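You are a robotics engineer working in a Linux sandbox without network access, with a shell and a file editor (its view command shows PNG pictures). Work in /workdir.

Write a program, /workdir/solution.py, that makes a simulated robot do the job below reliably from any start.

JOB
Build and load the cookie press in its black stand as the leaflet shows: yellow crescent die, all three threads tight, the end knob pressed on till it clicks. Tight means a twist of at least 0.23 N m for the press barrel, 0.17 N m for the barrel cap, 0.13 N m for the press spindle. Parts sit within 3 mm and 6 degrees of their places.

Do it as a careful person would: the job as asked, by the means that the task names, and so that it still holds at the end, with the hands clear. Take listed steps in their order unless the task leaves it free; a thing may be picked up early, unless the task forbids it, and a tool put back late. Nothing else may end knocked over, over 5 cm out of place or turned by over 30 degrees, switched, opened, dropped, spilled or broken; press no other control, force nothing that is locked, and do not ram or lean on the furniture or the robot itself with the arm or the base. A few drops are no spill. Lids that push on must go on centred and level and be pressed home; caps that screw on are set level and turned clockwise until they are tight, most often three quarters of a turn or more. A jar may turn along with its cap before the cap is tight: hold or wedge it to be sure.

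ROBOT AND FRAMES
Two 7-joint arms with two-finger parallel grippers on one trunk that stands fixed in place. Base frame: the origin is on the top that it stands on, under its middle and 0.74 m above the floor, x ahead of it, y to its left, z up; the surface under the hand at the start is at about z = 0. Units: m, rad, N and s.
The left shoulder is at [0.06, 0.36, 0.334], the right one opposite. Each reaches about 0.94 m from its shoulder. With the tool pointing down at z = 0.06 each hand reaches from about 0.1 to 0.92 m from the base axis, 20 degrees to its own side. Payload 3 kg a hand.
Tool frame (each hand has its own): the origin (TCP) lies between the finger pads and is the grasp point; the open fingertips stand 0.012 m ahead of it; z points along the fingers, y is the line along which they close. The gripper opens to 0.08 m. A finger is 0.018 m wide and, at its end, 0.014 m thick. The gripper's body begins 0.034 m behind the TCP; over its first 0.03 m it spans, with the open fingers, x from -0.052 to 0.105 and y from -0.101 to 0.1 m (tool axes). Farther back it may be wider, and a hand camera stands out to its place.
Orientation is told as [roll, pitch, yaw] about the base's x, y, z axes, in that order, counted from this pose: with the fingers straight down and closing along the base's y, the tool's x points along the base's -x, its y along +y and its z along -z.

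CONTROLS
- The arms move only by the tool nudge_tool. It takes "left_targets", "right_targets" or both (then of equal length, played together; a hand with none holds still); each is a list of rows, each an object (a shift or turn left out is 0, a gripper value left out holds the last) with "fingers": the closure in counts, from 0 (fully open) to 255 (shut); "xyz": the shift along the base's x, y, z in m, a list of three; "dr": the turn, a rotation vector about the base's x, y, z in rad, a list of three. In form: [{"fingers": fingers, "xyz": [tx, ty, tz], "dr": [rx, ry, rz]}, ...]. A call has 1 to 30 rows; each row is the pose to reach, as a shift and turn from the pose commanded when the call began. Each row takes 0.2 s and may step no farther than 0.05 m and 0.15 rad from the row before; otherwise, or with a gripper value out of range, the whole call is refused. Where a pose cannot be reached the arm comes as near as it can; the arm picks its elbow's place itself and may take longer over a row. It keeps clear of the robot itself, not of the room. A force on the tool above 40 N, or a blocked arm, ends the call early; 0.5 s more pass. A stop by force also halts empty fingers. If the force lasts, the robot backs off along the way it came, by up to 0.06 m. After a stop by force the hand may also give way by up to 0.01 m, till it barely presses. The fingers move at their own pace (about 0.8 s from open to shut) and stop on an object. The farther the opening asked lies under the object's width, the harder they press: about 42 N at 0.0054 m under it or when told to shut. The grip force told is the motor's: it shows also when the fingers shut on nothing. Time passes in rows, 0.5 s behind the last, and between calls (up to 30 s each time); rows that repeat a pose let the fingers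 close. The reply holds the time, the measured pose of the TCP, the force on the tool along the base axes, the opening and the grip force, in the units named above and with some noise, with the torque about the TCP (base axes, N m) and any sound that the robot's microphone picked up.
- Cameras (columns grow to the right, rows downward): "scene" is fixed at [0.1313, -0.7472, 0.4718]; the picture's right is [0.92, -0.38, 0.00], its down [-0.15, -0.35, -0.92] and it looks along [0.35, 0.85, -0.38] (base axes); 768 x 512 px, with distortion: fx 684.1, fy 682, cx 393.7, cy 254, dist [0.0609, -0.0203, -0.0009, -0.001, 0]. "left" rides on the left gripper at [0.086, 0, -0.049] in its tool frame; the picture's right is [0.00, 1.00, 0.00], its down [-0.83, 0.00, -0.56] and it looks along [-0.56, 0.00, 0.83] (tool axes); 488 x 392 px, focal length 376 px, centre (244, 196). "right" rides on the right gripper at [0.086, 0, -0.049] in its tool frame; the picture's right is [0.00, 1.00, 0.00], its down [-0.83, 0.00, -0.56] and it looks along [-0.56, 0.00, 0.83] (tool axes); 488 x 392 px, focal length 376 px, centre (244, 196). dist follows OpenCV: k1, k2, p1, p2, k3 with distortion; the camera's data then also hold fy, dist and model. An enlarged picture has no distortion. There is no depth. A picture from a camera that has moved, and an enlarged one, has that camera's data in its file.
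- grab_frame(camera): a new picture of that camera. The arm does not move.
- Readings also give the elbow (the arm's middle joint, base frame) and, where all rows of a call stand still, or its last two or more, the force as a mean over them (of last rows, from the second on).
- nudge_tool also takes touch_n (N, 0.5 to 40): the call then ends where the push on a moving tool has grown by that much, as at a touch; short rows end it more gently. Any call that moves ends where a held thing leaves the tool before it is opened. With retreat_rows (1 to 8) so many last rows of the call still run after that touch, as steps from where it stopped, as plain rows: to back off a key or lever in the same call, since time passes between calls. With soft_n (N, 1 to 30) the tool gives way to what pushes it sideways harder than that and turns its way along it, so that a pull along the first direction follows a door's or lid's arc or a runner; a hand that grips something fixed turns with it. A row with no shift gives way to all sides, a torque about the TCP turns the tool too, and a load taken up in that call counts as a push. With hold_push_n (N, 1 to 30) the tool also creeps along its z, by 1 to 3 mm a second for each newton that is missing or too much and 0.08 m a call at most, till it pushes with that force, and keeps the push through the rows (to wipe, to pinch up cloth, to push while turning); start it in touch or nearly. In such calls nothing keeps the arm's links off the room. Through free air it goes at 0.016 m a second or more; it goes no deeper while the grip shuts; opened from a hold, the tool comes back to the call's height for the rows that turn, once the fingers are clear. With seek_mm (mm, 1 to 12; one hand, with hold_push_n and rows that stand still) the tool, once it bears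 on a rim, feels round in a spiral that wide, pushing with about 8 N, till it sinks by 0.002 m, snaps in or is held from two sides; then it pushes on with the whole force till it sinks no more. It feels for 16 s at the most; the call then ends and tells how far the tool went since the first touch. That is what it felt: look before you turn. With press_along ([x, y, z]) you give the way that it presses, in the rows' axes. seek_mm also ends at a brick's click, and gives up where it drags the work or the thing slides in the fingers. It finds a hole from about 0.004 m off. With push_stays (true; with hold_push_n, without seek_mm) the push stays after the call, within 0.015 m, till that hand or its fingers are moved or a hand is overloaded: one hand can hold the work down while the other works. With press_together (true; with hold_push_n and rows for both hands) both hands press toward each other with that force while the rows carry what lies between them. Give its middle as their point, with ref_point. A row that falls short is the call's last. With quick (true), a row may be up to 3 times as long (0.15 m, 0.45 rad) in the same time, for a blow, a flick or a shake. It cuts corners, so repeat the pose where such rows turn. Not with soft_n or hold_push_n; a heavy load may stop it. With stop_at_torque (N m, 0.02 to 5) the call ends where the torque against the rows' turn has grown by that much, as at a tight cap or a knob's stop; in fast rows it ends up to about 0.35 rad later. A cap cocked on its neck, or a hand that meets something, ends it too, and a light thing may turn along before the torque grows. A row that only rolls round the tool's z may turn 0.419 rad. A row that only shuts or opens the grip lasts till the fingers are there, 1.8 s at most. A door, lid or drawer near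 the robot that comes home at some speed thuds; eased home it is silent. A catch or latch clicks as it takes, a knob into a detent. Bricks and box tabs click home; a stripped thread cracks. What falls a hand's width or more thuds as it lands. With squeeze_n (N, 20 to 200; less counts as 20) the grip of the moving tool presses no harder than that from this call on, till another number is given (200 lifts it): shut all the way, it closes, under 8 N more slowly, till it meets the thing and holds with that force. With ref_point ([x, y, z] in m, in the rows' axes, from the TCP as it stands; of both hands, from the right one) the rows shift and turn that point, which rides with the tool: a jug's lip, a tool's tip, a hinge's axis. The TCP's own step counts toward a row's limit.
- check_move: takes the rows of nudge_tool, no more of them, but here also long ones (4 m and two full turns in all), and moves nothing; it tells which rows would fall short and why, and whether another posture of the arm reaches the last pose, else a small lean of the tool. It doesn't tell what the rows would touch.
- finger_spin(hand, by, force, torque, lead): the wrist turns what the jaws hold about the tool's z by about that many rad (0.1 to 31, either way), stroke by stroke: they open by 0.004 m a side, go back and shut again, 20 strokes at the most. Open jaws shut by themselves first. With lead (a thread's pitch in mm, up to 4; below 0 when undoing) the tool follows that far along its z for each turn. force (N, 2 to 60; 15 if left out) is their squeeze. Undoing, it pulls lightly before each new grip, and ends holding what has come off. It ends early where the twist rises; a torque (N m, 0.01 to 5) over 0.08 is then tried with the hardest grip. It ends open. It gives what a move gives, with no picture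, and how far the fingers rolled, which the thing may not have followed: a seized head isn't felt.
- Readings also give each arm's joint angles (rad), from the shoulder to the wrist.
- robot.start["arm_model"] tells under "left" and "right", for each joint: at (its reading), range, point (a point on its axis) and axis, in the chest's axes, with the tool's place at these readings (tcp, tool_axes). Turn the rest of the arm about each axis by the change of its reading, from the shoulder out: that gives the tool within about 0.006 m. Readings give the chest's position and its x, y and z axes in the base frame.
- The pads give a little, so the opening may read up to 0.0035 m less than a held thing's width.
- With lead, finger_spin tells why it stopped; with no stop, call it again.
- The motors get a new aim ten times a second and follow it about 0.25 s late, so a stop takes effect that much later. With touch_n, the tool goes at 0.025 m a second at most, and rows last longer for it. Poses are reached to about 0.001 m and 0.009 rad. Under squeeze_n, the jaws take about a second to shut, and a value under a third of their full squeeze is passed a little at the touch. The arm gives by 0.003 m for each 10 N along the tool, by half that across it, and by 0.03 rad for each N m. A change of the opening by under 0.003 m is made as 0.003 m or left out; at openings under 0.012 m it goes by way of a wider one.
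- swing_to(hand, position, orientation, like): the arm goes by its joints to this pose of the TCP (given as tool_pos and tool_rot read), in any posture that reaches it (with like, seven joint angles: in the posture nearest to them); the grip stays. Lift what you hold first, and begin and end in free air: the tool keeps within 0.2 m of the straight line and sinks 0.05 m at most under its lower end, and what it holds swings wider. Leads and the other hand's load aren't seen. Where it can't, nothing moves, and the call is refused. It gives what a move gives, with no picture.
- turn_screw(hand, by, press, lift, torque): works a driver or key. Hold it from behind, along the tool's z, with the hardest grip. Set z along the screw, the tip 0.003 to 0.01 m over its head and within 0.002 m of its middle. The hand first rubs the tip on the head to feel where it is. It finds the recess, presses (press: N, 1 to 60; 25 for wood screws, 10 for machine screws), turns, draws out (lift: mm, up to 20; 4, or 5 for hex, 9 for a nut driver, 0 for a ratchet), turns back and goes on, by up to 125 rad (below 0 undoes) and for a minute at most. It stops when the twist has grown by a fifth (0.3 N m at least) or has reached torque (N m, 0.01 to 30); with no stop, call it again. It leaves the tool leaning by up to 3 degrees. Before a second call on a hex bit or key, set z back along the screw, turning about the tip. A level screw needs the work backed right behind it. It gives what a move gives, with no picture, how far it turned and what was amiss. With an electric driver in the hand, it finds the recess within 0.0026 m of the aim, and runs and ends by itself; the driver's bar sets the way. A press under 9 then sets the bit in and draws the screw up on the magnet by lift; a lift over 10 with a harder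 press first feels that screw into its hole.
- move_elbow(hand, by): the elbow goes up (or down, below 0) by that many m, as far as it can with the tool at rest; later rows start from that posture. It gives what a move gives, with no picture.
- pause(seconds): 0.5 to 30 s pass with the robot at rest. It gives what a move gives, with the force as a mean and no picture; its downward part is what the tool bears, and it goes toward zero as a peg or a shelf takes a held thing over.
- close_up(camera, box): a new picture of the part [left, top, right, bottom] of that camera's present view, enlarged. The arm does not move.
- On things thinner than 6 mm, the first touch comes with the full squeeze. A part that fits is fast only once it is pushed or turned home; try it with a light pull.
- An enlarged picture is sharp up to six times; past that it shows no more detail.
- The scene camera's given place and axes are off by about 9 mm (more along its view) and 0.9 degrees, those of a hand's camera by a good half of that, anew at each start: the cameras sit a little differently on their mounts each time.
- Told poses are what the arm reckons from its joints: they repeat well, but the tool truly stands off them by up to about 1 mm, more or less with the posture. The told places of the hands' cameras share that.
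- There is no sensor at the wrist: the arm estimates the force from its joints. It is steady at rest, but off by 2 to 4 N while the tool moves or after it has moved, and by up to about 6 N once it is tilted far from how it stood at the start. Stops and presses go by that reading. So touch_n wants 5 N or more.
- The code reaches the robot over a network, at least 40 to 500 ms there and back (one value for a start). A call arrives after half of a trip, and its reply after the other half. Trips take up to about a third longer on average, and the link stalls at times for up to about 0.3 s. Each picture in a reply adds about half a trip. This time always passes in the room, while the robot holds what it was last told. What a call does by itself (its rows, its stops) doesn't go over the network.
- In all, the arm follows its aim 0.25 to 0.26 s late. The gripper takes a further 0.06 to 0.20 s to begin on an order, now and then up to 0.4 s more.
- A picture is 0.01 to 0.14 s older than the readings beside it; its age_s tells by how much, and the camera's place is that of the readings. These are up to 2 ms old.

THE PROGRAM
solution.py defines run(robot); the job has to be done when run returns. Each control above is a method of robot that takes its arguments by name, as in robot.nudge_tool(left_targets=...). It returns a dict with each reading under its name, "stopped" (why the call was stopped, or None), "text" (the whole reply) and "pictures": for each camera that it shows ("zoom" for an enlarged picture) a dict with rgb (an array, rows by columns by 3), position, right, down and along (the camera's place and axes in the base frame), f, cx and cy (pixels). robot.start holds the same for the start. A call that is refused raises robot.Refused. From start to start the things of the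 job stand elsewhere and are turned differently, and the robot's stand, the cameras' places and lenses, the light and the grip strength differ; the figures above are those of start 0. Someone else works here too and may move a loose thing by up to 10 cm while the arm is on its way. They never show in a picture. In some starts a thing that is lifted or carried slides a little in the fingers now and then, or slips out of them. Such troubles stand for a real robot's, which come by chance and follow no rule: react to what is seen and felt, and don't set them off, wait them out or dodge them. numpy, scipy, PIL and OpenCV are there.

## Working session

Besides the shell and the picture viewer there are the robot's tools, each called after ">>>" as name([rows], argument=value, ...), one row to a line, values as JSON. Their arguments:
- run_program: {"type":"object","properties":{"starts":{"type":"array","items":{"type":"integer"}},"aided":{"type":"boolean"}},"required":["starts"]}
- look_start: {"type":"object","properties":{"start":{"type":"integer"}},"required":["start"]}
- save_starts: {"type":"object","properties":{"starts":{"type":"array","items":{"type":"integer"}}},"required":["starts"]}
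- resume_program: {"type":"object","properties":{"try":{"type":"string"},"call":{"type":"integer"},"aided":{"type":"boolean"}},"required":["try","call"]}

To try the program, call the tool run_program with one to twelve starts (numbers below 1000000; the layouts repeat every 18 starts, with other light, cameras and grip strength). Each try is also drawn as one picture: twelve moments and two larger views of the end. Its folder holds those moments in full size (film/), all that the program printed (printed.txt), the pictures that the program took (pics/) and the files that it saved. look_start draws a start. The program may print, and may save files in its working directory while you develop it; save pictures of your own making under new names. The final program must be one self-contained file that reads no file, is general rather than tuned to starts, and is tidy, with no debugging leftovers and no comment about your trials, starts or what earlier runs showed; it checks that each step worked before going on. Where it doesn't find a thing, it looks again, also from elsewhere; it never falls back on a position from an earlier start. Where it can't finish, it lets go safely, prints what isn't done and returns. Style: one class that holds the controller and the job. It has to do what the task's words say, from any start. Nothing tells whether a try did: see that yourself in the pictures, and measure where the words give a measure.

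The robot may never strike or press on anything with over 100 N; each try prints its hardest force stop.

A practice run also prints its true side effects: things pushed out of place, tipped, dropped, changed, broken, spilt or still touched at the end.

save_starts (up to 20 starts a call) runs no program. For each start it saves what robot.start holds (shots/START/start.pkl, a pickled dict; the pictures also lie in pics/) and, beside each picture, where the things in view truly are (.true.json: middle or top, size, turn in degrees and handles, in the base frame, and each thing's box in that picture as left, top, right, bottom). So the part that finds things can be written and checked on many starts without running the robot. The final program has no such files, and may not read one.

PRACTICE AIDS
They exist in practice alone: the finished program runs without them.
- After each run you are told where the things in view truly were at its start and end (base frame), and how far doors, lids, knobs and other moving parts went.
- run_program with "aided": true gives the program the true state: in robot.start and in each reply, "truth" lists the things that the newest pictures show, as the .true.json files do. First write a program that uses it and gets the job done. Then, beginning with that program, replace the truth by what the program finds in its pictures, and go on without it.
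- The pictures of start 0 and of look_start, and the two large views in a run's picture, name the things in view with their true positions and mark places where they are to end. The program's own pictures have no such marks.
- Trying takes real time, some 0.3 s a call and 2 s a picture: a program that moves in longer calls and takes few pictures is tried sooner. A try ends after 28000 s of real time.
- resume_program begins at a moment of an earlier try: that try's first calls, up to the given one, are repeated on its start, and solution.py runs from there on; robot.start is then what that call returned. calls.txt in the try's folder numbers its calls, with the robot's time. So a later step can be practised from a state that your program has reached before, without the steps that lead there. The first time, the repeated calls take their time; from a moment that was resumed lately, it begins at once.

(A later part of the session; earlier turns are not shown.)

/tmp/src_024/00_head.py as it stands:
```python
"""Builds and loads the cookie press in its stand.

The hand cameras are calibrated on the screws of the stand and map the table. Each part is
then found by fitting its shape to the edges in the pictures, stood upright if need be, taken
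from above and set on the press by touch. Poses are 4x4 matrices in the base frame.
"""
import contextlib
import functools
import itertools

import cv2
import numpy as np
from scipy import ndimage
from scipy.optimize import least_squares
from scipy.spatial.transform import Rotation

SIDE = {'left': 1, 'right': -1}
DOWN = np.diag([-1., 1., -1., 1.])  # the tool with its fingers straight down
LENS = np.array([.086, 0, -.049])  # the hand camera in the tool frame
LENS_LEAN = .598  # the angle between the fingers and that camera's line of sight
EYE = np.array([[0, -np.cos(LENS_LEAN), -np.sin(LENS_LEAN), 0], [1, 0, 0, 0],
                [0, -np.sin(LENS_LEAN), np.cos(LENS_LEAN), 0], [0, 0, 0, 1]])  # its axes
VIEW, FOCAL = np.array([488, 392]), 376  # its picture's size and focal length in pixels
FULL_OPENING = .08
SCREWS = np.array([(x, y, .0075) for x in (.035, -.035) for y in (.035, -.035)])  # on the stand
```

```bash
cd /workdir; wc -l dev/src/*; cat dev/src/00_head.py dev/src/05_const.py dev/src/10_geom.py
```

```text
   27 dev/src/00_head.py
   63 dev/src/05_const.py
  203 dev/src/10_geom.py
  269 dev/src/20_motion.py
  111 dev/src/30_vision.py
   98 dev/src/35_fit.py
  173 dev/src/40_map.py
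  106 dev/src/50_look.py
  325 dev/src/60_grasp.py
  182 dev/src/70_job.py
 1557 total
"""Builds and loads the cookie press in its stand.

The arms and their cameras are calibrated on the screws of the stand, and the table is mapped.
Each part is then found by fitting its shape to the edges in the pictures, stood upright if
need be, set on the press by touch, and looked at there before the next one is fetched.
Poses are 4x4 matrices in the base frame.
"""
import contextlib
import functools
import itertools

import cv2
import numpy as np
from scipy import ndimage
from scipy.linalg import block_diag
from scipy.optimize import least_squares
from scipy.spatial.transform import Rotation

SIDE = {'left': 1, 'right': -1}
DOWN = np.diag([-1., 1., -1., 1.])  # the tool with its fingers straight down
LENS = np.array([.086, 0, -.049])  # the hand camera in the tool frame
LENS_LEAN = .598  # the angle between the fingers and that camera's line of sight
EYE = np.array([[0, -np.cos(LENS_LEAN), -np.sin(LENS_LEAN), 0], [1, 0, 0, 0],
                [0, -np.sin(LENS_LEAN), np.cos(LENS_LEAN), 0], [0, 0, 0, 1]])  # its axes
VIEW, FOCAL = np.array([488, 392]), 376  # its picture's size and focal length in pixels
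FULL_OPENING = .08
SCREWS = np.array([(x, y, .0075) for x in (.035, -.035) for y in (.035, -.035)])  # on the stand

# A part's frame lies in the middle of its underside, with z up as it sits in the press.
# solid, holes: its prisms, each (bottom, top, half width, sides); 0 sides mean round, a box has two half widths.
# tilts: the ways in which it may rest. grips: where on its axis to take it, and its width there; best first.
# slant: how far off its axis the fingers may point when it goes into the press.
# entry, rest, seat: its height as it meets the press, when it has gone in, and when it is home.
# A part without a rest goes in farther than the fingers can follow, and is let go over the rim.
# sunk: lower down in the press, none of it shows clearly.
# twist: the torque to which it is tightened.
# share: how much of its edges has to be found in close views, if that is more or less than usual.
PARTS = {
    'ring': dict(solid=[(.0007, .0198, .0277, 6)], holes=[(.0007, .0033, .0168, 0), (.0033, .0198, .0243, 0)],
                 colour='red', tilts=(0, .35, 1.57, 2.8, 3.14), grips=[(.014, .0555), (.01, .0555)],
                 slant=.3, entry=.012, rest=.006, seat=.006),
    'die': dict(solid=[(0, .004, .022, 0)], holes=[], reversible=True,
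                colour='yellow', tilts=(0, .35), grips=[(.0025, .044)],
                slant=.3, entry=.026, seat=.009),
    'barrel': dict(solid=[(0, .094, .023, 0), (.017, .0267, .0262, 0)], holes=[(0, .094, .0215, 0)], clear=True,
                   colour='glass', tilts=(0, .33, 1.63, 2.81, 3.14),
                   grips=[(.073, .046), (.06, .046), (.047, .046), (.086, .046), (.022, .0524), (.006, .046)],
                   slant=0, entry=.026, rest=.0195, seat=.013, sunk=.028, twist=.55, share=.28),
    'dough': dict(solid=[(.001, .051, .017, 0)], holes=[], reversible=True, soft=True,
                  colour='yellow', tilts=(0, .3, 1.57), grips=[(.037, .0343), (.028, .0343)],
                  slant=.3, entry=.108, seat=.013, sunk=.058),
    'piston': dict(solid=[(.001, .011, .019, 0), (.011, .039, .0075, 0)], holes=[],
                   colour='pale', tilts=(0, .35, 1.95), grips=[(.032, .0145)],
                   slant=.3, entry=.108, seat=.065, sunk=.058, share=.53),
    'cap': dict(solid=[(.0005, .0155, .028, 0), (.0155, .03, .011, 0)],
                holes=[(.0005, .012, .0235, 0), (.012, .03, .0063, 0)],
                colour='red', tilts=(0, .35, 1.57, 2.5, 3.14), grips=[(.011, .056), (.007, .056)],
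                slant=0, entry=.107, rest=.103, seat=.096, twist=.42),
    'spindle': dict(solid=[(0, .073, .005, 0), (.073, .085, .0112, 0), (.085, .099, .006, 6), (.099, .108, .004, 0)],
                    holes=[], colour='steel', tilts=(0, 1.5), grips=[(.078, .0225)],
                    slant=1.6, entry=.126, rest=.114, seat=.105, twist=.3, share=.41),
    'handle': dict(solid=[(.0005, .014, (.0445, .006), 4), (.0005, .014, .0142, 0)],
                   holes=[(.0005, .014, .0063, 6)], reversible=True,
                   colour='black', tilts=(0, .45, 1.57), grips=[(.007, .028), (.0115, .028)],
                   slant=.3, entry=.215, rest=.191, seat=.191),
    'knob': dict(solid=[(0, .013, .01, 0), (.005, .016, .008, 0)], holes=[(0, .002, .0043, 0)],
                 colour='red', tilts=(0, .5, 1.57, 3.14), grips=[(.009, .02), (.011, .02), (.005, .02)],
                 slant=1.4, entry=.215, rest=.2065, seat=.2055),
}
COLOURS = ['red', 'yellow', 'black', 'pale', 'steel', 'glass']
TRUNK = [(0, 1.2, .05, 0), (0, .1, (.07, .09), 4)]
ARM_BASE = [(0, .149, .097, 0), (0, .4, .068, 0)]
# The radii of the balls that cover an arm: shoulder, upper arm, forearm, wrist and hand.
ARM_RADII = np.array([.077, .077, .077, .075, .11, .1, .09, .08, .055, .062, .062, .065, .11])
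STAND = [(0, .0075, (.042, .042), 4), (0, .012, .035, 0)]
HOLDER = [(0, .03, .013, 0)]  # the wooden one that the spindle stands in
BOARD = .008  # its thickness
LEAFLET = [(0, .31, (.09, .218), 4)]  # a leaning block that takes in a leaflet and its prop
LEAFLET_LEAN = .524
CELL, LEVEL = .002, .004  # the table's map: the width of its cells and the step between its levels
GRID_CORNER, GRID = np.array([-.06, -.7, 0]), (390, 800)
TOPS = np.r_[BOARD:.05:.004, .05:.2:.012]  # the heights that the map tells apart for clutter
SURVEY = {  # where the cameras go to see the table: x, y, z and their lean
    'right': [(.36, -.4, .58, 0), (.24, -.32, .52, 0), (.18, -.24, .5, .5),
              (.36, -.16, .58, 0), (.24, -.08, .52, 0), (.28, 0, .6, .45)],
    'left': [(.36, .56, .58, 0), (.28, .48, .6, .45), (.24, .4, .52, 0),
             (.36, .32, .58, 0), (.18, .24, .5, .5), (.24, .16, .52, 0)],
}
PARKED = np.array([.1, -.3, -1, 2, -.3, 1.2, -.8])  # an arm's joints when it is out of the way
PLAY, TIGHT_PLAY = .014, .0075  # how much wider than a part the fingers open, as a rule and where room is short


def frame(place=(0, 0, 0), turn=(0, 0, 0)):
    """The pose at a place, turned by a rotation vector."""
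    pose = np.eye(4)
    pose[:3, :3] = cv2.Rodrigues(np.array(turn, float))[0]
    pose[:3, 3] = place
    return pose


def rise(height):
    return frame((0, 0, height))


def spin(angle):
    return frame(turn=(0, 0, angle))


def pitch(angle):
    return frame(turn=(0, angle, 0))


def placed(pose, points):
    """Points of a pose's own frame (or of a stack of poses) in the frame outside it."""
    return points @ pose[..., :3, :3].swapaxes(-1, -2) + pose[..., None, :3, 3]


def turn_between(start, goal):
    return Rotation.from_matrix(goal[..., :3, :3] @ start[..., :3, :3].swapaxes(-1, -2)).as_rotvec()


def joint_distance(out, beyond):
    """The signed distance from a prism of what lies so far out from its sides and beyond its ends."""
    return np.where((out > 0) & (beyond > 0), np.hypot(out, beyond), np.maximum(out, beyond))


def prism_distance(prism, points):
    """The signed distance of points from a prism, given in the prism's own frame."""
    bottom, top, across, sides = prism
    x, y = np.abs(points[..., 0]), np.abs(points[..., 1])
    if sides == 4:
        out = np.maximum(x - across[0], y - across[1])
    elif sides == 6:
        out = np.maximum(x, x / 2 + y * .866) - across
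    else:
        out = np.hypot(x, y) - across
    return joint_distance(out, np.maximum(bottom - points[..., 2], points[..., 2] - top))


def distance(prisms, pose, points):
    """The signed distance of points from a body of prisms at a pose."""
    inside = (points - pose[:3, 3]) @ pose[:3, :3]
    return np.min([prism_distance(prism, inside) for prism in prisms], axis=0)


def finger_corners(opening):
    """Points on the edges of the two fingers in the tool frame."""
    return np.array([[(x, side * (opening / 2 + y), z) for x in (-.009, 0, .009)
                      for z, thick in ((.012, .014), (0, .016), (-.012, .022), (-.024, .027))
                      for y in (0, thick)] for side in (-1, 1)])


def hand_balls(opening):
    """Balls (x, y, z, radius) in the tool frame that cover the hand and its camera."""
    fingers = np.pad(finger_corners(opening).reshape(-1, 3), ((0, 0), (0, 1)))
    palm = [(x, y, -.042, .011) for x in (-.014, .014) for y in np.linspace(-.095, .095, 9)]
    body = [(0, y, z, .03) for y in np.linspace(-.078, .078, 5) for z in (-.064, -.085)]
    rest = [(-.04, 0, -.064, .025), (.05, 0, -.078, .018), (.085, 0, -.067, .029),
            (0, 0, -.145, .068), (0, 0, -.207, .065)]
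    return np.concatenate([fingers, palm, body, rest])


def tones(rgb):
    """A picture's brightness, red over green and green over blue, as logarithms."""
    return cv2.GaussianBlur(np.log(np.float32(rgb) + 8), (0, 0), .8) @ np.float32([[0, 1, 0], [1, -1, 0], [0, 1, -1]]).T


def view_pose(target, away, lean, yaw):
    """The tool pose whose camera looks at a target from so far away, leaning off the vertical."""
    tool = spin(yaw) @ pitch(LENS_LEAN - lean) @ DOWN
    sight = np.array([np.sin(lean) * np.cos(yaw), np.sin(lean) * np.sin(yaw), -np.cos(lean)])
    return frame(target - away * sight - tool[:3, :3] @ LENS) @ tool


def prism_edges(prism, eye, spacing):
    """Points along the edges of a prism, and their directions. A round one has its outline from an eye."""
    bottom, top, across, sides = prism
    if sides == 4:
        corners = np.array([(1, 1), (-1, 1), (-1, -1), (1, -1)]) * across
    else:
        count = sides or int(2 * np.pi * across / spacing) + 4
        angles = (np.arange(count) + .5) * 2 * np.pi / count
        corners = np.c_[np.cos(angles), np.sin(angles)] * across / np.cos(np.pi / count)
    uprights = corners
    if not sides:
        angles = np.arctan2(eye[1], eye[0]) + np.arccos(across / max(np.hypot(*eye[:2]), across)) * np.array([-1, 1])
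        uprights = np.c_[np.cos(angles), np.sin(angles)] * across
    starts = np.concatenate([np.c_[corners, np.full(len(corners), z)] for z in (bottom, top)]
                            + [np.c_[uprights, np.full(len(uprights), bottom)]])
    rim = np.c_[np.roll(corners, -1, 0) - corners, np.zeros(len(corners))]
    runs = np.concatenate([rim, rim, np.tile([0, 0, top - bottom], (len(uprights), 1))])
    lengths = np.linalg.norm(runs, axis=1)
    counts = np.maximum(np.int32(lengths / spacing), 1)
    edge = np.repeat(np.arange(len(runs)), counts)
    along = (np.arange(len(edge)) - (np.cumsum(counts) - counts)[edge] + .5) / counts[edge]
    return starts[edge] + runs[edge] * along[:, None], (runs / lengths[:, None])[edge]


def visible_edges(shape, eye, spacing):
    """The points and directions of a shape's edges that an eye sees, all in the shape's frame."""
    edges = ([prism_edges(prism, eye, spacing) for prism in shape['solid']]
             + [prism_edges(hole, eye, spacing * min(hole[2] / .012, 1)) for hole in shape['holes']])
    points, directions = (np.concatenate(column) for column in zip(*edges))
    sight = (eye - points) / np.linalg.norm(eye - points, axis=1, keepdims=True)
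    rays = points + sight * np.r_[0, .0005, .0015:.058:.0028][:, None, None]
    depth = depth_in(shape, rays)
    seen = ((depth.min(0) > -.0001) | shape.get('clear', False)) & (np.abs(depth[0]) < .0001)
    return points[seen], directions[seen]


def height_of(shape):
    return max(prism[1] for prism in shape['solid'])


def corners_of(prisms, spacing=.006):
    """Points on the edges of a body's prisms."""
    return np.concatenate([prism_edges(prism, np.array([1., 0, 0]), spacing)[0] for prism in prisms])


def depth_in(shape, points):
    """The signed distance of points from a shape with its holes, in the shape's frame."""
    return np.max([distance(shape['solid'], np.eye(4), points)]
                  + [-prism_distance(hole, points) for hole in shape['holes']], axis=0)


@functools.cache
def templates(name):
    """The ways in which a part may rest: poses over the origin, and the map's entries that speak for each.

    An entry is a layer of the map, a level and a shift in cells. There are three sets for each pose:
    the edges, the part's own colour, and the surroundings, which should not have that colour.
    """
    shape = PARTS[name]
    corners = corners_of(shape['solid'])
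    spacing = len(corners) * .006 / 110
    cloud = np.random.default_rng(0).uniform(corners.min(0), corners.max(0), (4000, 3))
    inner = cloud[depth_in(dict(shape, holes=[]) if name == 'barrel' else shape, cloud) < -.0006][:30]
    colour = 4 + COLOURS.index(shape['colour'])
    found = []
    for tilt in shape['tilts']:
        tipped = frame(turn=(tilt, 0, 0)) @ spin(np.pi / 6 * (shape['solid'][0][3] == 6)) @ rise(-height_of(shape) / 2)
        tipped = rise(-placed(tipped, corners)[:, 2].min()) @ tipped
        points, directions = visible_edges(shape, (np.array([0, 0, 3]) - tipped[:3, 3]) @ tipped[:3, :3], spacing)
        points, directions = placed(tipped, points), directions @ tipped[:3, :3].T
        points, directions = (column[np.abs(directions[:, 2]) < .8] for column in (points, directions))
        normals = np.cross(directions, (0, 0, 1))
        beside = np.r_[points + .006 * normals, points - .006 * normals]
        plumb = beside + np.arange(-.11, .11, .003)[:, None, None] * (0, 0, 1)
        outer = beside[distance(shape['solid'], tipped, plumb).min(0) > .003]
        outer = outer[::len(outer) // 24 + 1]
        alike = np.sin(tilt) < .1 and not shape['solid'][0][3]
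        count = 1 if alike else int(800 * np.abs(points[:, :2]).max()) + 4
        for yaw in np.linspace(0, 2 * np.pi, count, endpoint=False):
            layers = np.round((np.arctan2(normals[:, 1], normals[:, 0]) + yaw) * 4 / np.pi) % 4
            sets = []
            for layer, places in ((layers, points), (colour, placed(tipped, inner)), (-1, outer)):
                cells = np.round(placed(spin(yaw), places)[:, (2, 0, 1)] / (LEVEL, CELL, CELL))
                sets.append(np.int32(np.c_[np.broadcast_to(layer, len(cells)), cells]))
            found.append((spin(yaw) @ tipped, sets))
    return found


def middle_of(name, pose):
    return placed(pose, np.array([[0, 0, height_of(PARTS[name]) / 2]]))[0]


def underside_of(name, pose):
    return placed(pose, corners_of(PARTS[name]['solid']))[:, 2].min()


def tilt_of(pose):
    return np.arccos(np.clip(pose[..., 2, 2], -1, 1))


def reversed_pose(name, pose):
    """A part's pose, turned end for end about its middle."""
    return pose @ rise(height_of(PARTS[name])) @ frame(turn=(np.pi, 0, 0))


def part_balls(name, grip):
    """Balls in the tool frame on the edges of a part that is held at a pose."""
    return np.pad(placed(grip, corners_of(PARTS[name]['solid'], .015)), ((0, 0), (0, 1)))


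def yaw_of(pose):
    return np.arctan2(pose[1, 0], pose[0, 0])


def centred(grip):
    """A part's pose in the tool once the fingers have closed on it: its axis lies midway between them."""
    axis = grip[:3, 2] * (1, 0, 1)
    grip = frame(turn=np.cross(grip[:3, 2], axis / np.linalg.norm(axis))) @ grip
    return frame((0, -grip[1, 3], 0)) @ grip
```

```bash
cd /workdir; cat dev/src/20_motion.py dev/src/30_vision.py
```

```text
class CookiePress:
    """The controller of both arms, and the job."""

    def __init__(self, robot):
        self.robot = robot
        self.now = robot.start
        self.chest = np.array(robot.start['chest position'])
        self.arm = {hand: {key: np.array(value, float) for key, value in model.items()}
                    for hand, model in robot.start['arm_model'].items()}
        for arm in self.arm.values():
            arm['range'][5, 0] = .25  # folded farther, the hand would come too near the forearm
        self.offsets = {hand: np.zeros(7) for hand in SIDE}  # how far the joints truly stand off their readings
        self.mount = {hand: np.eye(4) for hand in SIDE}  # corrections of the cameras' told poses on the hands
        self.fixtures = [(TRUNK, np.eye(4))] + [(ARM_BASE, frame((*arm['point'][0, :2], 0)))
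                                                for arm in self.arm.values()]
        self.wall = max(.54, *(self.tool(hand)[0, 3] for hand in SIDE)) + .07  # no hand goes farther ahead
        self.white = None  # each camera's colour cast
        self.stand = None
        self.leaflets = []  # the poses of their feet
        self.first_chart = None  # the layers of the table's map before anything was moved
        self.clutter = None  # for each cell of the map and each height, how far off the nearest clutter is
        self.spots = []  # free, level places
        self.where = {}  # the pose of each part that stands somewhere
        self.done = []  # the parts that are home
        self.held = None  # the hand that holds a part, the part's name and its pose in the tool
        self.width = None  # that of the held part between the fingers
        self.fastened = False  # whether the part in work was felt to tighten or heard to click
        self.tried = []  # the tool's poses as it took, pushed or put down that part
        self.refused = []  # the hands and postures that the robot would not swing to while at that part
        self.misses = 0  # how many grasps in a row ran into something
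        self.surveys = 0  # how often the table has been looked over

    # Readings and plain moves

    def call(self, control, **arguments):
        self.now = getattr(self.robot, control)(**arguments)
        return self.now

    def joints(self, hand):
        return np.array(self.now[hand + '_joint angles'])

    def tool(self, hand):
        turn = Rotation.from_euler('xyz', self.now[hand + '_tool_rot']).as_rotvec()
        return self.correction(hand, self.joints(hand)[None])[0] @ frame(self.now[hand + '_tool_pos'], turn) @ DOWN

    def glide(self, hand, goal, step=.015, **options):
        """Moves the tool straight to a pose. Returns why it was stopped, if it was."""
        start = self.tool(hand)
        shift, turn = goal[:3, 3] - start[:3, 3], turn_between(start, goal)
        count = int(np.clip(max(np.linalg.norm(shift) / step, np.linalg.norm(turn) / .1) + 1, 1, 30))
        rows = [{'xyz': list(shift * part), 'dr': list(turn * part)}
                for part in np.arange(1, count + 1) / count]
        return self.call('nudge_tool', **{hand + '_targets': rows}, **options)['stopped']

    def settle(self, hand, goal):
        """Moves the tool through free air to a pose, and takes up what it falls short by."""
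        for _ in range(3):
            stopped = self.glide(hand, goal)
            tool = self.tool(hand)
            miss = max(np.linalg.norm((goal - tool)[:3, 3]), .08 * np.linalg.norm(turn_between(tool, goal)))
            if stopped or miss < .0008:
                break
        if stopped or miss > .003:
            raise RuntimeError(f'the {hand} hand did not get to its place: {stopped or "it fell short"}')

    def open_to(self, hand, opening, **options):
        counts = int(round(255 * (1 - np.clip(opening / FULL_OPENING, 0, 1))))
        self.call('nudge_tool', **{hand + '_targets': [{'fingers': counts}] * 3}, **options)

    # Kinematics and free space

    def forward(self, hand, joints):
        """The tool's poses, and the points and axes of the joints, for rows of joint angles."""
        arm = self.arm[hand]
        link = np.tile(frame(self.chest), (len(joints), 1, 1))
        points, axes = [], []
        for angles, point, axis in zip((joints + self.offsets[hand] - arm['at']).T, arm['point'], arm['axis']):
            points.append(placed(link, point[None])[:, 0])
            axes.append(link[:, :3, :3] @ axis)
            link[:, :3, :3] = link[:, :3, :3] @ Rotation.from_rotvec(np.outer(angles, axis)).as_matrix()
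            link[:, :3, 3] = points[-1] - link[:, :3, :3] @ point
        tool = frame(arm['tcp'], Rotation.from_matrix(arm['tool_axes'].T).as_rotvec())
        return link @ tool, np.stack(points, 1), np.stack(axes, 1)

    def reckoned(self, hand, joints):
        """The tool's poses as the arm itself reckons them from rows of joint angles."""
        return self.forward(hand, joints - self.offsets[hand])[0]

    def correction(self, hand, joints):
        """What takes the poses that an arm tells to the true ones."""
        return self.forward(hand, joints)[0] @ np.linalg.inv(self.reckoned(hand, joints))

    def inverse(self, hand, goals, joints, ease=.3):
        """Joint angles for tool poses, from first guesses, and a cost: inf where out of reach.

        With some ease, the elbow gives way to keep the joints off their stops.
        """
        (low, high), first = self.arm[hand]['range'].T, joints
        for left in range(40, -1, -1):
            tools, points, axes = self.forward(hand, joints)
            miss = np.c_[goals[:, :3, 3] - tools[:, :3, 3], .3 * turn_between(tools, goals)]
            rates = np.concatenate([np.cross(axes, tools[:, None, :3, 3] - points), .3 * axes], 2)
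            grade = rates.swapaxes(1, 2) @ rates
            outward = (2 * joints - low - high) / (high - low)
            drift = -ease * (outward ** 7 + (joints - first) * [0, 0, .3, 0, 0, 0, 0]) * (left > 8)
            wanted = miss - np.einsum('nji,nj->ni', rates, drift)
            step = drift + (rates @ np.linalg.solve(grade + 3e-4 * np.eye(6), wanted[..., None]))[..., 0]
            step /= np.maximum(1, np.abs(step).max(1, keepdims=True) / .4)
            joints = np.clip(joints + step, low + .04, high - .04)
        slack = np.minimum(joints - low, high - joints)
        stiffest = np.sqrt(np.abs(np.linalg.eigvalsh(grade)[:, 0]))
        cost = (np.maximum(0, 1 - slack / .45).sum(1) * 3 + np.maximum(0, 1 - stiffest / .07) * 6
                + .4 * np.abs(joints[:, 2]) + .3 * np.abs(joints[:, 4]))
        return joints, np.where(np.linalg.norm(miss, axis=1) < .001, cost, np.inf)

    def gap(self, points, without=()):
        """How far points are from the nearest thing, leaving out the parts named."""
        bodies = self.fixtures + [(PARTS[name]['solid'], pose) for name, pose in self.where.items()
                                  if name not in without]
        gaps = [distance(prisms, pose, points) for prisms, pose in bodies]
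        gaps += [points[..., 2], self.wall - points[..., 0]]
        if self.clutter is None:  # nothing is known of the table yet, so keep well above it
            gaps.append(points[..., 2] - np.clip(points[..., 0] - .26, .13, .28))
        else:
            cells = np.clip(np.int32((points - GRID_CORNER)[..., :2] / CELL + .5), 0, np.array(GRID) - 1)
            gaps.append(joint_distance(self.clutter[cells[..., 0], cells[..., 1]], points[..., 2:] - TOPS).min(-1))
        return np.min(gaps, axis=0)

    def balls(self, hand):
        """The balls that cover a hand as it is now, with what it holds."""
        balls = hand_balls(self.now[hand + '_opening'])
        if self.held and self.held[0] == hand:
            balls = np.r_[balls, part_balls(*self.held[1:])]
        return balls

    def hand_gap(self, tools, balls, without=()):
        return (self.gap(placed(tools, balls[:, :3]), without) - balls[:, 3]).min(-1)

    def arm_balls(self, hand, joints):
        """The middles of the balls that cover an arm, for rows of joint angles."""
        tools, points, axes = self.forward(hand, joints)
        shoulder, elbow, wrist = points[:, 1:2], points[:, 3:4], points[:, 4:5]
        return np.concatenate([shoulder + np.array([[-.07], [0], [.07]]) * axes[:, 1:2], (shoulder + elbow) / 2,
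                               elbow + np.array([[0], [.2], [.4], [.55], [.75], [1]]) * (wrist - elbow),
                               wrist + .07 * axes[:, 5:6], placed(tools, np.array([[0, 0, -.215], [0, 0, -.07]]))], 1)

    def arm_gap(self, hand, joints, parked=True):
        """How much room the forearm and wrist have from the nearest thing, and the arm from the other arm."""
        other, = set(SIDE) - {hand}
        ours, radii = self.arm_balls(hand, joints)[:, 4:], ARM_RADII[4:]
        theirs = self.arm_balls(other, (PARKED if parked else self.joints(other))[None])
        apart = np.linalg.norm(ours[:, :, None] - theirs, axis=-1) - radii[:, None] - ARM_RADII
        return np.minimum((self.gap(ours) - radii)[:, :-1].min(1), apart.min((1, 2)))

    def postures(self, hand, goals):
        """The best free posture for each tool pose, and its cost: inf where there is none."""
        goals, now, arm = np.array(goals), self.joints(hand), self.arm[hand]
        guesses = [now] + [[-.7 * elbow, .8, elbow, 2, -.8 * elbow, 1, roll]
                           for elbow in (-1.3, -.4, .4, 1.3) for roll in (-2.4, .8)]
        count, seeds = len(guesses), np.tile(guesses, (len(goals), 1, 1))
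        wrists = placed(goals, np.array([[0, 0, -.2]]))[:, 0] - arm['point'][0]
        seeds[:, 1:, 0] += (np.arctan2(wrists[:, 1], wrists[:, 0]) * arm['axis'][0, 2])[:, None]
        joints, cost = self.inverse(hand, np.repeat(goals, count, 0), seeds.reshape(-1, 7))
        cost += np.abs(joints - now) @ [.4, .4, .3, .3, .3, .3, .15]
        room = self.arm_gap(hand, joints)
        cost += np.where(room < .01, np.inf, 150 * np.maximum(.03 - room, 0))
        balls = self.arm_balls(hand, joints)
        folded = np.linalg.norm(balls[:, 9:10] - balls[:, :4], axis=2).min(1)  # from the wrist to its own shoulder
        cost += 200 * np.maximum(.215 - folded, 0)
        for _, posture in filter(lambda refusal: refusal[0] == hand, self.refused):
            cost += 4 * (np.abs(joints - posture)[:, :4].max(1) < .3)
        best = cost.reshape(-1, count).argmin(1) + count * np.arange(len(goals))
        return joints[best], cost[best]

    def route(self, hand, goal):
        """Postures between which the joints can go straight, from now to a goal; None if blocked."""
        ends, balls = np.array([self.joints(hand), goal]), self.balls(hand)
        tools = self.forward(hand, ends)[0]
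        nodes = [ends]
        for shift in ((0, 0, .04), (0, 0, .09), (0, 0, .16), (0, 0, .26), (-.07, 0, .06)):
            shifted, cost = self.inverse(hand, frame(shift) @ tools, ends, ease=0)
            nodes.append(shifted[np.isfinite(cost)])
        over = [frame((.33, y * SIDE[hand], .38)) @ spin(yaw) @ DOWN for y in (0, .3) for yaw in (-1, 1)]
        high, cost = self.postures(hand, over)
        nodes = np.concatenate(nodes + [high[np.isfinite(cost)]])

        def room(path):
            """The room to spare in each posture, and where over the table the hand's balls are."""
            poses = self.forward(hand, path)[0]
            return (np.minimum(self.hand_gap(poses, balls) - .012, self.arm_gap(hand, path, parked=False)),
                    placed(poses, balls[::7, :3])[..., :2])

        room_at_ends, at_ends = room(ends)

        @functools.cache
        def free(a, b):
            spare, places = room(np.linspace(nodes[a], nodes[b], int(np.abs(nodes[b] - nodes[a]).max() / .025) + 4))
            away = np.linalg.norm(places[:, None] - at_ends, axis=-1).max(-1)
            as_tight = room_at_ends - .001 + .3 * np.maximum(away - .05, 0)  # only near an end that is tight itself
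            return (spare >= np.minimum(as_tight.min(1), 0)).all()

        ways = [(0, *via, 1) for count in range(4)
                for via in itertools.permutations(range(2, len(nodes)), count)]
        ways.sort(key=lambda way: np.linalg.norm(np.diff(nodes[list(way)], axis=0), axis=1).sum() + .5 * len(way))
        for way in ways:
            if all(free(a, b) for a, b in zip(way, way[1:])):
                return nodes[list(way[1:])]
        return None

    def swing(self, hand, joints):
        """Goes straight in the joints to a posture, in as many hops as keep the tool near a line."""
        path = np.linspace(self.joints(hand), joints, 11)
        tools = self.reckoned(hand, path)
        places = tools[:, :3, 3]
        strays = np.linalg.norm(places - np.linspace(places[0], places[-1], 11), axis=1).max()
        if strays > .15 or min(places[0, 2], places[-1, 2]) - places[:, 2].min() > .03:
            self.swing(hand, path[5])
            return self.swing(hand, joints)
        angles = Rotation.from_matrix((tools[-1] @ DOWN)[:3, :3]).as_euler('xyz')
        stopped = self.call('swing_to', hand=hand, position=list(places[-1]), orientation=list(angles),
                            like=list(joints))['stopped']
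        if stopped:
            raise RuntimeError(f'the {hand} arm was stopped on its way: {stopped}')

    def travel(self, hand, joints):
        """Takes an arm through free air to a posture. Tells whether there was a way."""
        way = self.route(hand, joints)
        if way is None:
            return False
        try:
            for posture in way:
                self.swing(hand, posture)
        except self.robot.Refused:
            self.refused.append((hand, joints))
            return False
        return True

    def withdraw(self, hand):
        """Takes a hand 6 cm back along its fingers, or with a load straight up; the other way if that is blocked."""
        tool, balls = self.tool(hand), hand_balls(self.now[hand + '_opening'])
        ways = [[tool @ rise(-far), rise(far) @ tool] for far in (.015, .03, .06)]
        room = self.hand_gap(np.array(ways), balls).min(0) - min(self.hand_gap(tool, balls), 0)
        way = int(bool(self.held))
        if room[way] < -.001:
            way = np.argmax(room)
        if room[way] > -.003 and 'left the tool' in (self.glide(hand, ways[-1][way], step=.008) or ''):
            self.glide(hand, ways[-1][way], step=.008)  # with a light grip, that may be a false alarm

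    def park(self, hand):
        """Takes an arm up and out to its own side, unless it is there."""
        if np.abs(self.joints(hand) - PARKED).max() > .25 and not self.travel(hand, PARKED):
            raise RuntimeError(f'the {hand} arm finds no way aside')

    def reach(self, goals, extra=0, hands=tuple(SIDE), again=True):
        """Takes a hand to the cheapest tool pose that it can get to. Returns the hand and the pose's index, or None."""
        choices, refusals = [], len(self.refused)
        for hand in hands:
            free = np.flatnonzero(self.hand_gap(np.array(goals), self.balls(hand)) > .006)
            if len(free):
                joints, cost = self.postures(hand, np.array(goals)[free])
                choices += zip(cost + np.broadcast_to(extra, len(goals))[free], itertools.repeat(hand), free, joints)
        for cost, hand, index, joints in sorted(choices, key=lambda choice: choice[0])[:8]:
            if np.isfinite(cost):
                self.park(*set(SIDE) - {hand})
                if self.travel(hand, joints):
                    return hand, index
        return self.reach(goals, extra, hands, again=False) if again and len(self.refused) > refusals else None

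    # Pictures

    def picture(self, hand, target=None, size=None):
        """A picture of a hand's camera; with a target, enlarged to so wide a field round it."""
        if target is None:
            shot = self.robot.grab_frame(camera=hand)['pictures'][hand]
        else:
            x, y, depth = (target - placed(self.tool(hand), LENS[None])[0]) @ (self.tool(hand) @ EYE)[:3, :3]
            half = np.minimum(FOCAL * size / depth / 2 * VIEW / VIEW[1], VIEW / 2)
            middle = np.clip(VIEW / 2 + FOCAL * np.array([x, y]) / depth, half, VIEW - half)
            box = [int(round(edge)) for edge in (*(middle - half), *(middle + half))]
            shot = self.robot.close_up(camera=hand, box=box)['pictures']['zoom']
        axes = Rotation.from_matrix(np.c_[shot['right'], shot['down'], shot['along']]).as_rotvec()
        view = {'hand': hand, 'told': frame(shot['position'], axes), 'rgb': np.asarray(shot['rgb']),
                'lens': np.array([[shot['f'], 0, shot['cx'] - .5], [0, shot['f'], shot['cy'] - .5], [0, 0, 1]]),
                'joints': self.joints(hand)}
        self.aim(hand, [view])
        clear = np.ones(view['rgb'].shape[:2], np.uint8)
        for finger in placed(self.tool(hand), finger_corners(self.now[hand + '_opening'])):
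            cv2.fillConvexPoly(clear, cv2.convexHull(np.int32(self.project(view, finger))), 0)
        view['clear'] = cv2.erode(clear, np.ones((9, 9))) > 0
        view['contrast'] = np.float32(view['rgb'] @ np.array([[.33, .33, .33], [1, -1, 0], [0, 1, -1]]).T)
        view['contrast'][~view['clear']] = np.nan
        return view

    def balance(self, views):
        """Takes the hue that most of a survey shows, that of the table, for each camera's white."""
        self.white = {hand: np.median([tones(view['rgb'])[::8, ::8, 1:] for view in views if view['hand'] == hand],
                                      axis=(0, 1, 2)) for hand in SIDE}

    def sort_colours(self, view):
        """Notes where a view shows each colour, wood, and anything but wood or table."""
        tone = tones(view['rgb'])
        light, red, yellow = np.moveaxis(tone - (np.percentile(tone[..., 0], 75), *self.white[view['hand']]), 2, 0)
        warm, strength = red + yellow + .15 * light, np.hypot(red, yellow)
        black = (light < -.6) & (warm < -.12) & (strength < .25)
        view['wood'] = (yellow > .08) & (red > .4 * yellow) & (red < 1.2 * yellow)
        view['things'] = ~view['wood'] & ((warm < -.07) | (strength > .2))
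        view['colours'] = np.dstack([(red > .3) & (yellow < .6 * red),
                                     (yellow > .22) & (red > 0) & (red < .4 * yellow), black,
                                     (strength < .25) & (light > -.55), (strength < .14) & (warm < -.04) & ~black])

    def aim(self, hand, views):
        """Notes the true pose of a hand's camera in those of some views that it took."""
        own = [view for view in views if view['hand'] == hand]
        for view, correction in zip(own, self.correction(hand, np.reshape([view['joints'] for view in own], (-1, 7)))):
            view['camera'] = correction @ view['told'] @ self.mount[hand]

    def project(self, view, points):
        camera = view['camera']
        rays = (points - camera[:3, 3]) @ camera[:3, :3] @ view['lens'].T
        return rays[..., :2] / np.maximum(rays[..., 2:], 1e-6)

    def from_above(self, view, image, corner, cell, shape):
        """An image of a view, laid on a level grid (x down, y across) that starts at a corner."""
        camera = view['camera']
        onto = view['lens'] @ camera[:3, :3].T @ np.c_[(0, cell, 0), (cell, 0, 0), corner - camera[:3, 3]]
        return cv2.warpPerspective(image, onto, tuple(shape[::-1]), flags=cv2.INTER_LINEAR | cv2.WARP_INVERSE_MAP)

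    def match_stand(self, view, corner, cell, shape, half):
        """A view's brightness on a grid, and how well the stand's plate with its screws fits at each place."""
        offsets = np.abs(np.mgrid[-half:half + 1, -half:half + 1]) * cell
        plate = np.float32(offsets.max(0) > .042) + .7 * np.float32(np.hypot(*(offsets - SCREWS[0, 0])) < .004)
        grey = self.from_above(view, np.float32(view['rgb']).mean(2), corner, cell, shape)
        return grey, np.pad(cv2.matchTemplate(grey, plate, cv2.TM_CCOEFF_NORMED), half)

    def find_stand(self, views):
        corner = np.array([0, -.5, SCREWS[0, 2]])
        score = sum(np.maximum(self.match_stand(view, corner, .002, (300, 500), 24)[1] - .5, 0) for view in views)
        return np.r_[corner[:2] + .002 * np.array(ndimage.maximum_position(cv2.GaussianBlur(score, (0, 0), 3))), 0]

    def screw_heads(self, view, stand):
        """The screws of the stand that a view shows, as pairs of their number and their pixel."""
        cell, corner = .0003, stand + (-.069, -.069, SCREWS[0, 2])
        grey, score = self.match_stand(view, corner, cell, (460, 460), 132)
        middle = np.array(ndimage.maximum_position(score))
        heads = []
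        for number, screw in enumerate(SCREWS if score.max() > .4 else []):
            centre = middle + screw[:2] / cell
            patch = cv2.GaussianBlur(cv2.getRectSubPix(grey, (51, 51), centre[::-1].tolist()), (0, 0), 1)
            level = .65 * np.percentile(patch, 25) + .35 * np.median(patch[19:32, 19:32])
            labels, _ = ndimage.label(patch > level)
            head = ndimage.binary_fill_holes(labels == labels[25, 25])
            if labels[25, 25] and .0033 < np.sqrt(head.sum() / np.pi) * cell < .0046:
                place = corner + np.r_[(centre - 25 + ndimage.center_of_mass(head)) * cell, 0]
                heads.append((number, self.project(view, place)))
        return heads

    def fit_arms(self, views, stand):
        """Fits the stand's pose, the cameras' places on the hands and the joints' offsets to the screws in some views.

        Returns the stand's pose, or None if too few of the screws fit for either hand.
        """
        def misses(values):
            for hand, own in zip(SIDE, values[3:].reshape(2, -1).copy()):
                self.mount[hand], self.offsets[hand] = frame(own[:3], own[3:6]), own[6:]
                self.aim(hand, views)
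            screws = placed(frame((*values[:2], 0), (0, 0, values[2])), SCREWS)
            off = [(self.project(view, screws[number]) - pixel) / view['lens'][0, 0]
                   * np.linalg.norm(view['told'][:3, 3] - stand) for view, number, pixel in sightings]
            return np.r_[np.ravel(off), weights * values[3:]] * 1000

        weights = np.tile(np.repeat((.02, .005, .4), (3, 3, 7)), 2)  # they keep the corrections small
        values = np.r_[stand[:2], np.zeros(27)]
        for _ in range(3):  # the better the cameras are known, the more screws are found
            sightings = [(view, *head) for view in views for head in self.screw_heads(view, np.r_[values[:2], 0])]
            values = least_squares(misses, values, loss='soft_l1', f_scale=.2, x_scale=.001, ftol=1e-4).x
        errors = np.linalg.norm(misses(values).reshape(-1, 2), axis=1)
        good = [view['hand'] for (view, _, _), error in zip(sightings, errors) if error < .7]
        return frame((*values[:2], 0), (0, 0, values[2])) if min(map(good.count, SIDE)) >= 16 else None
```

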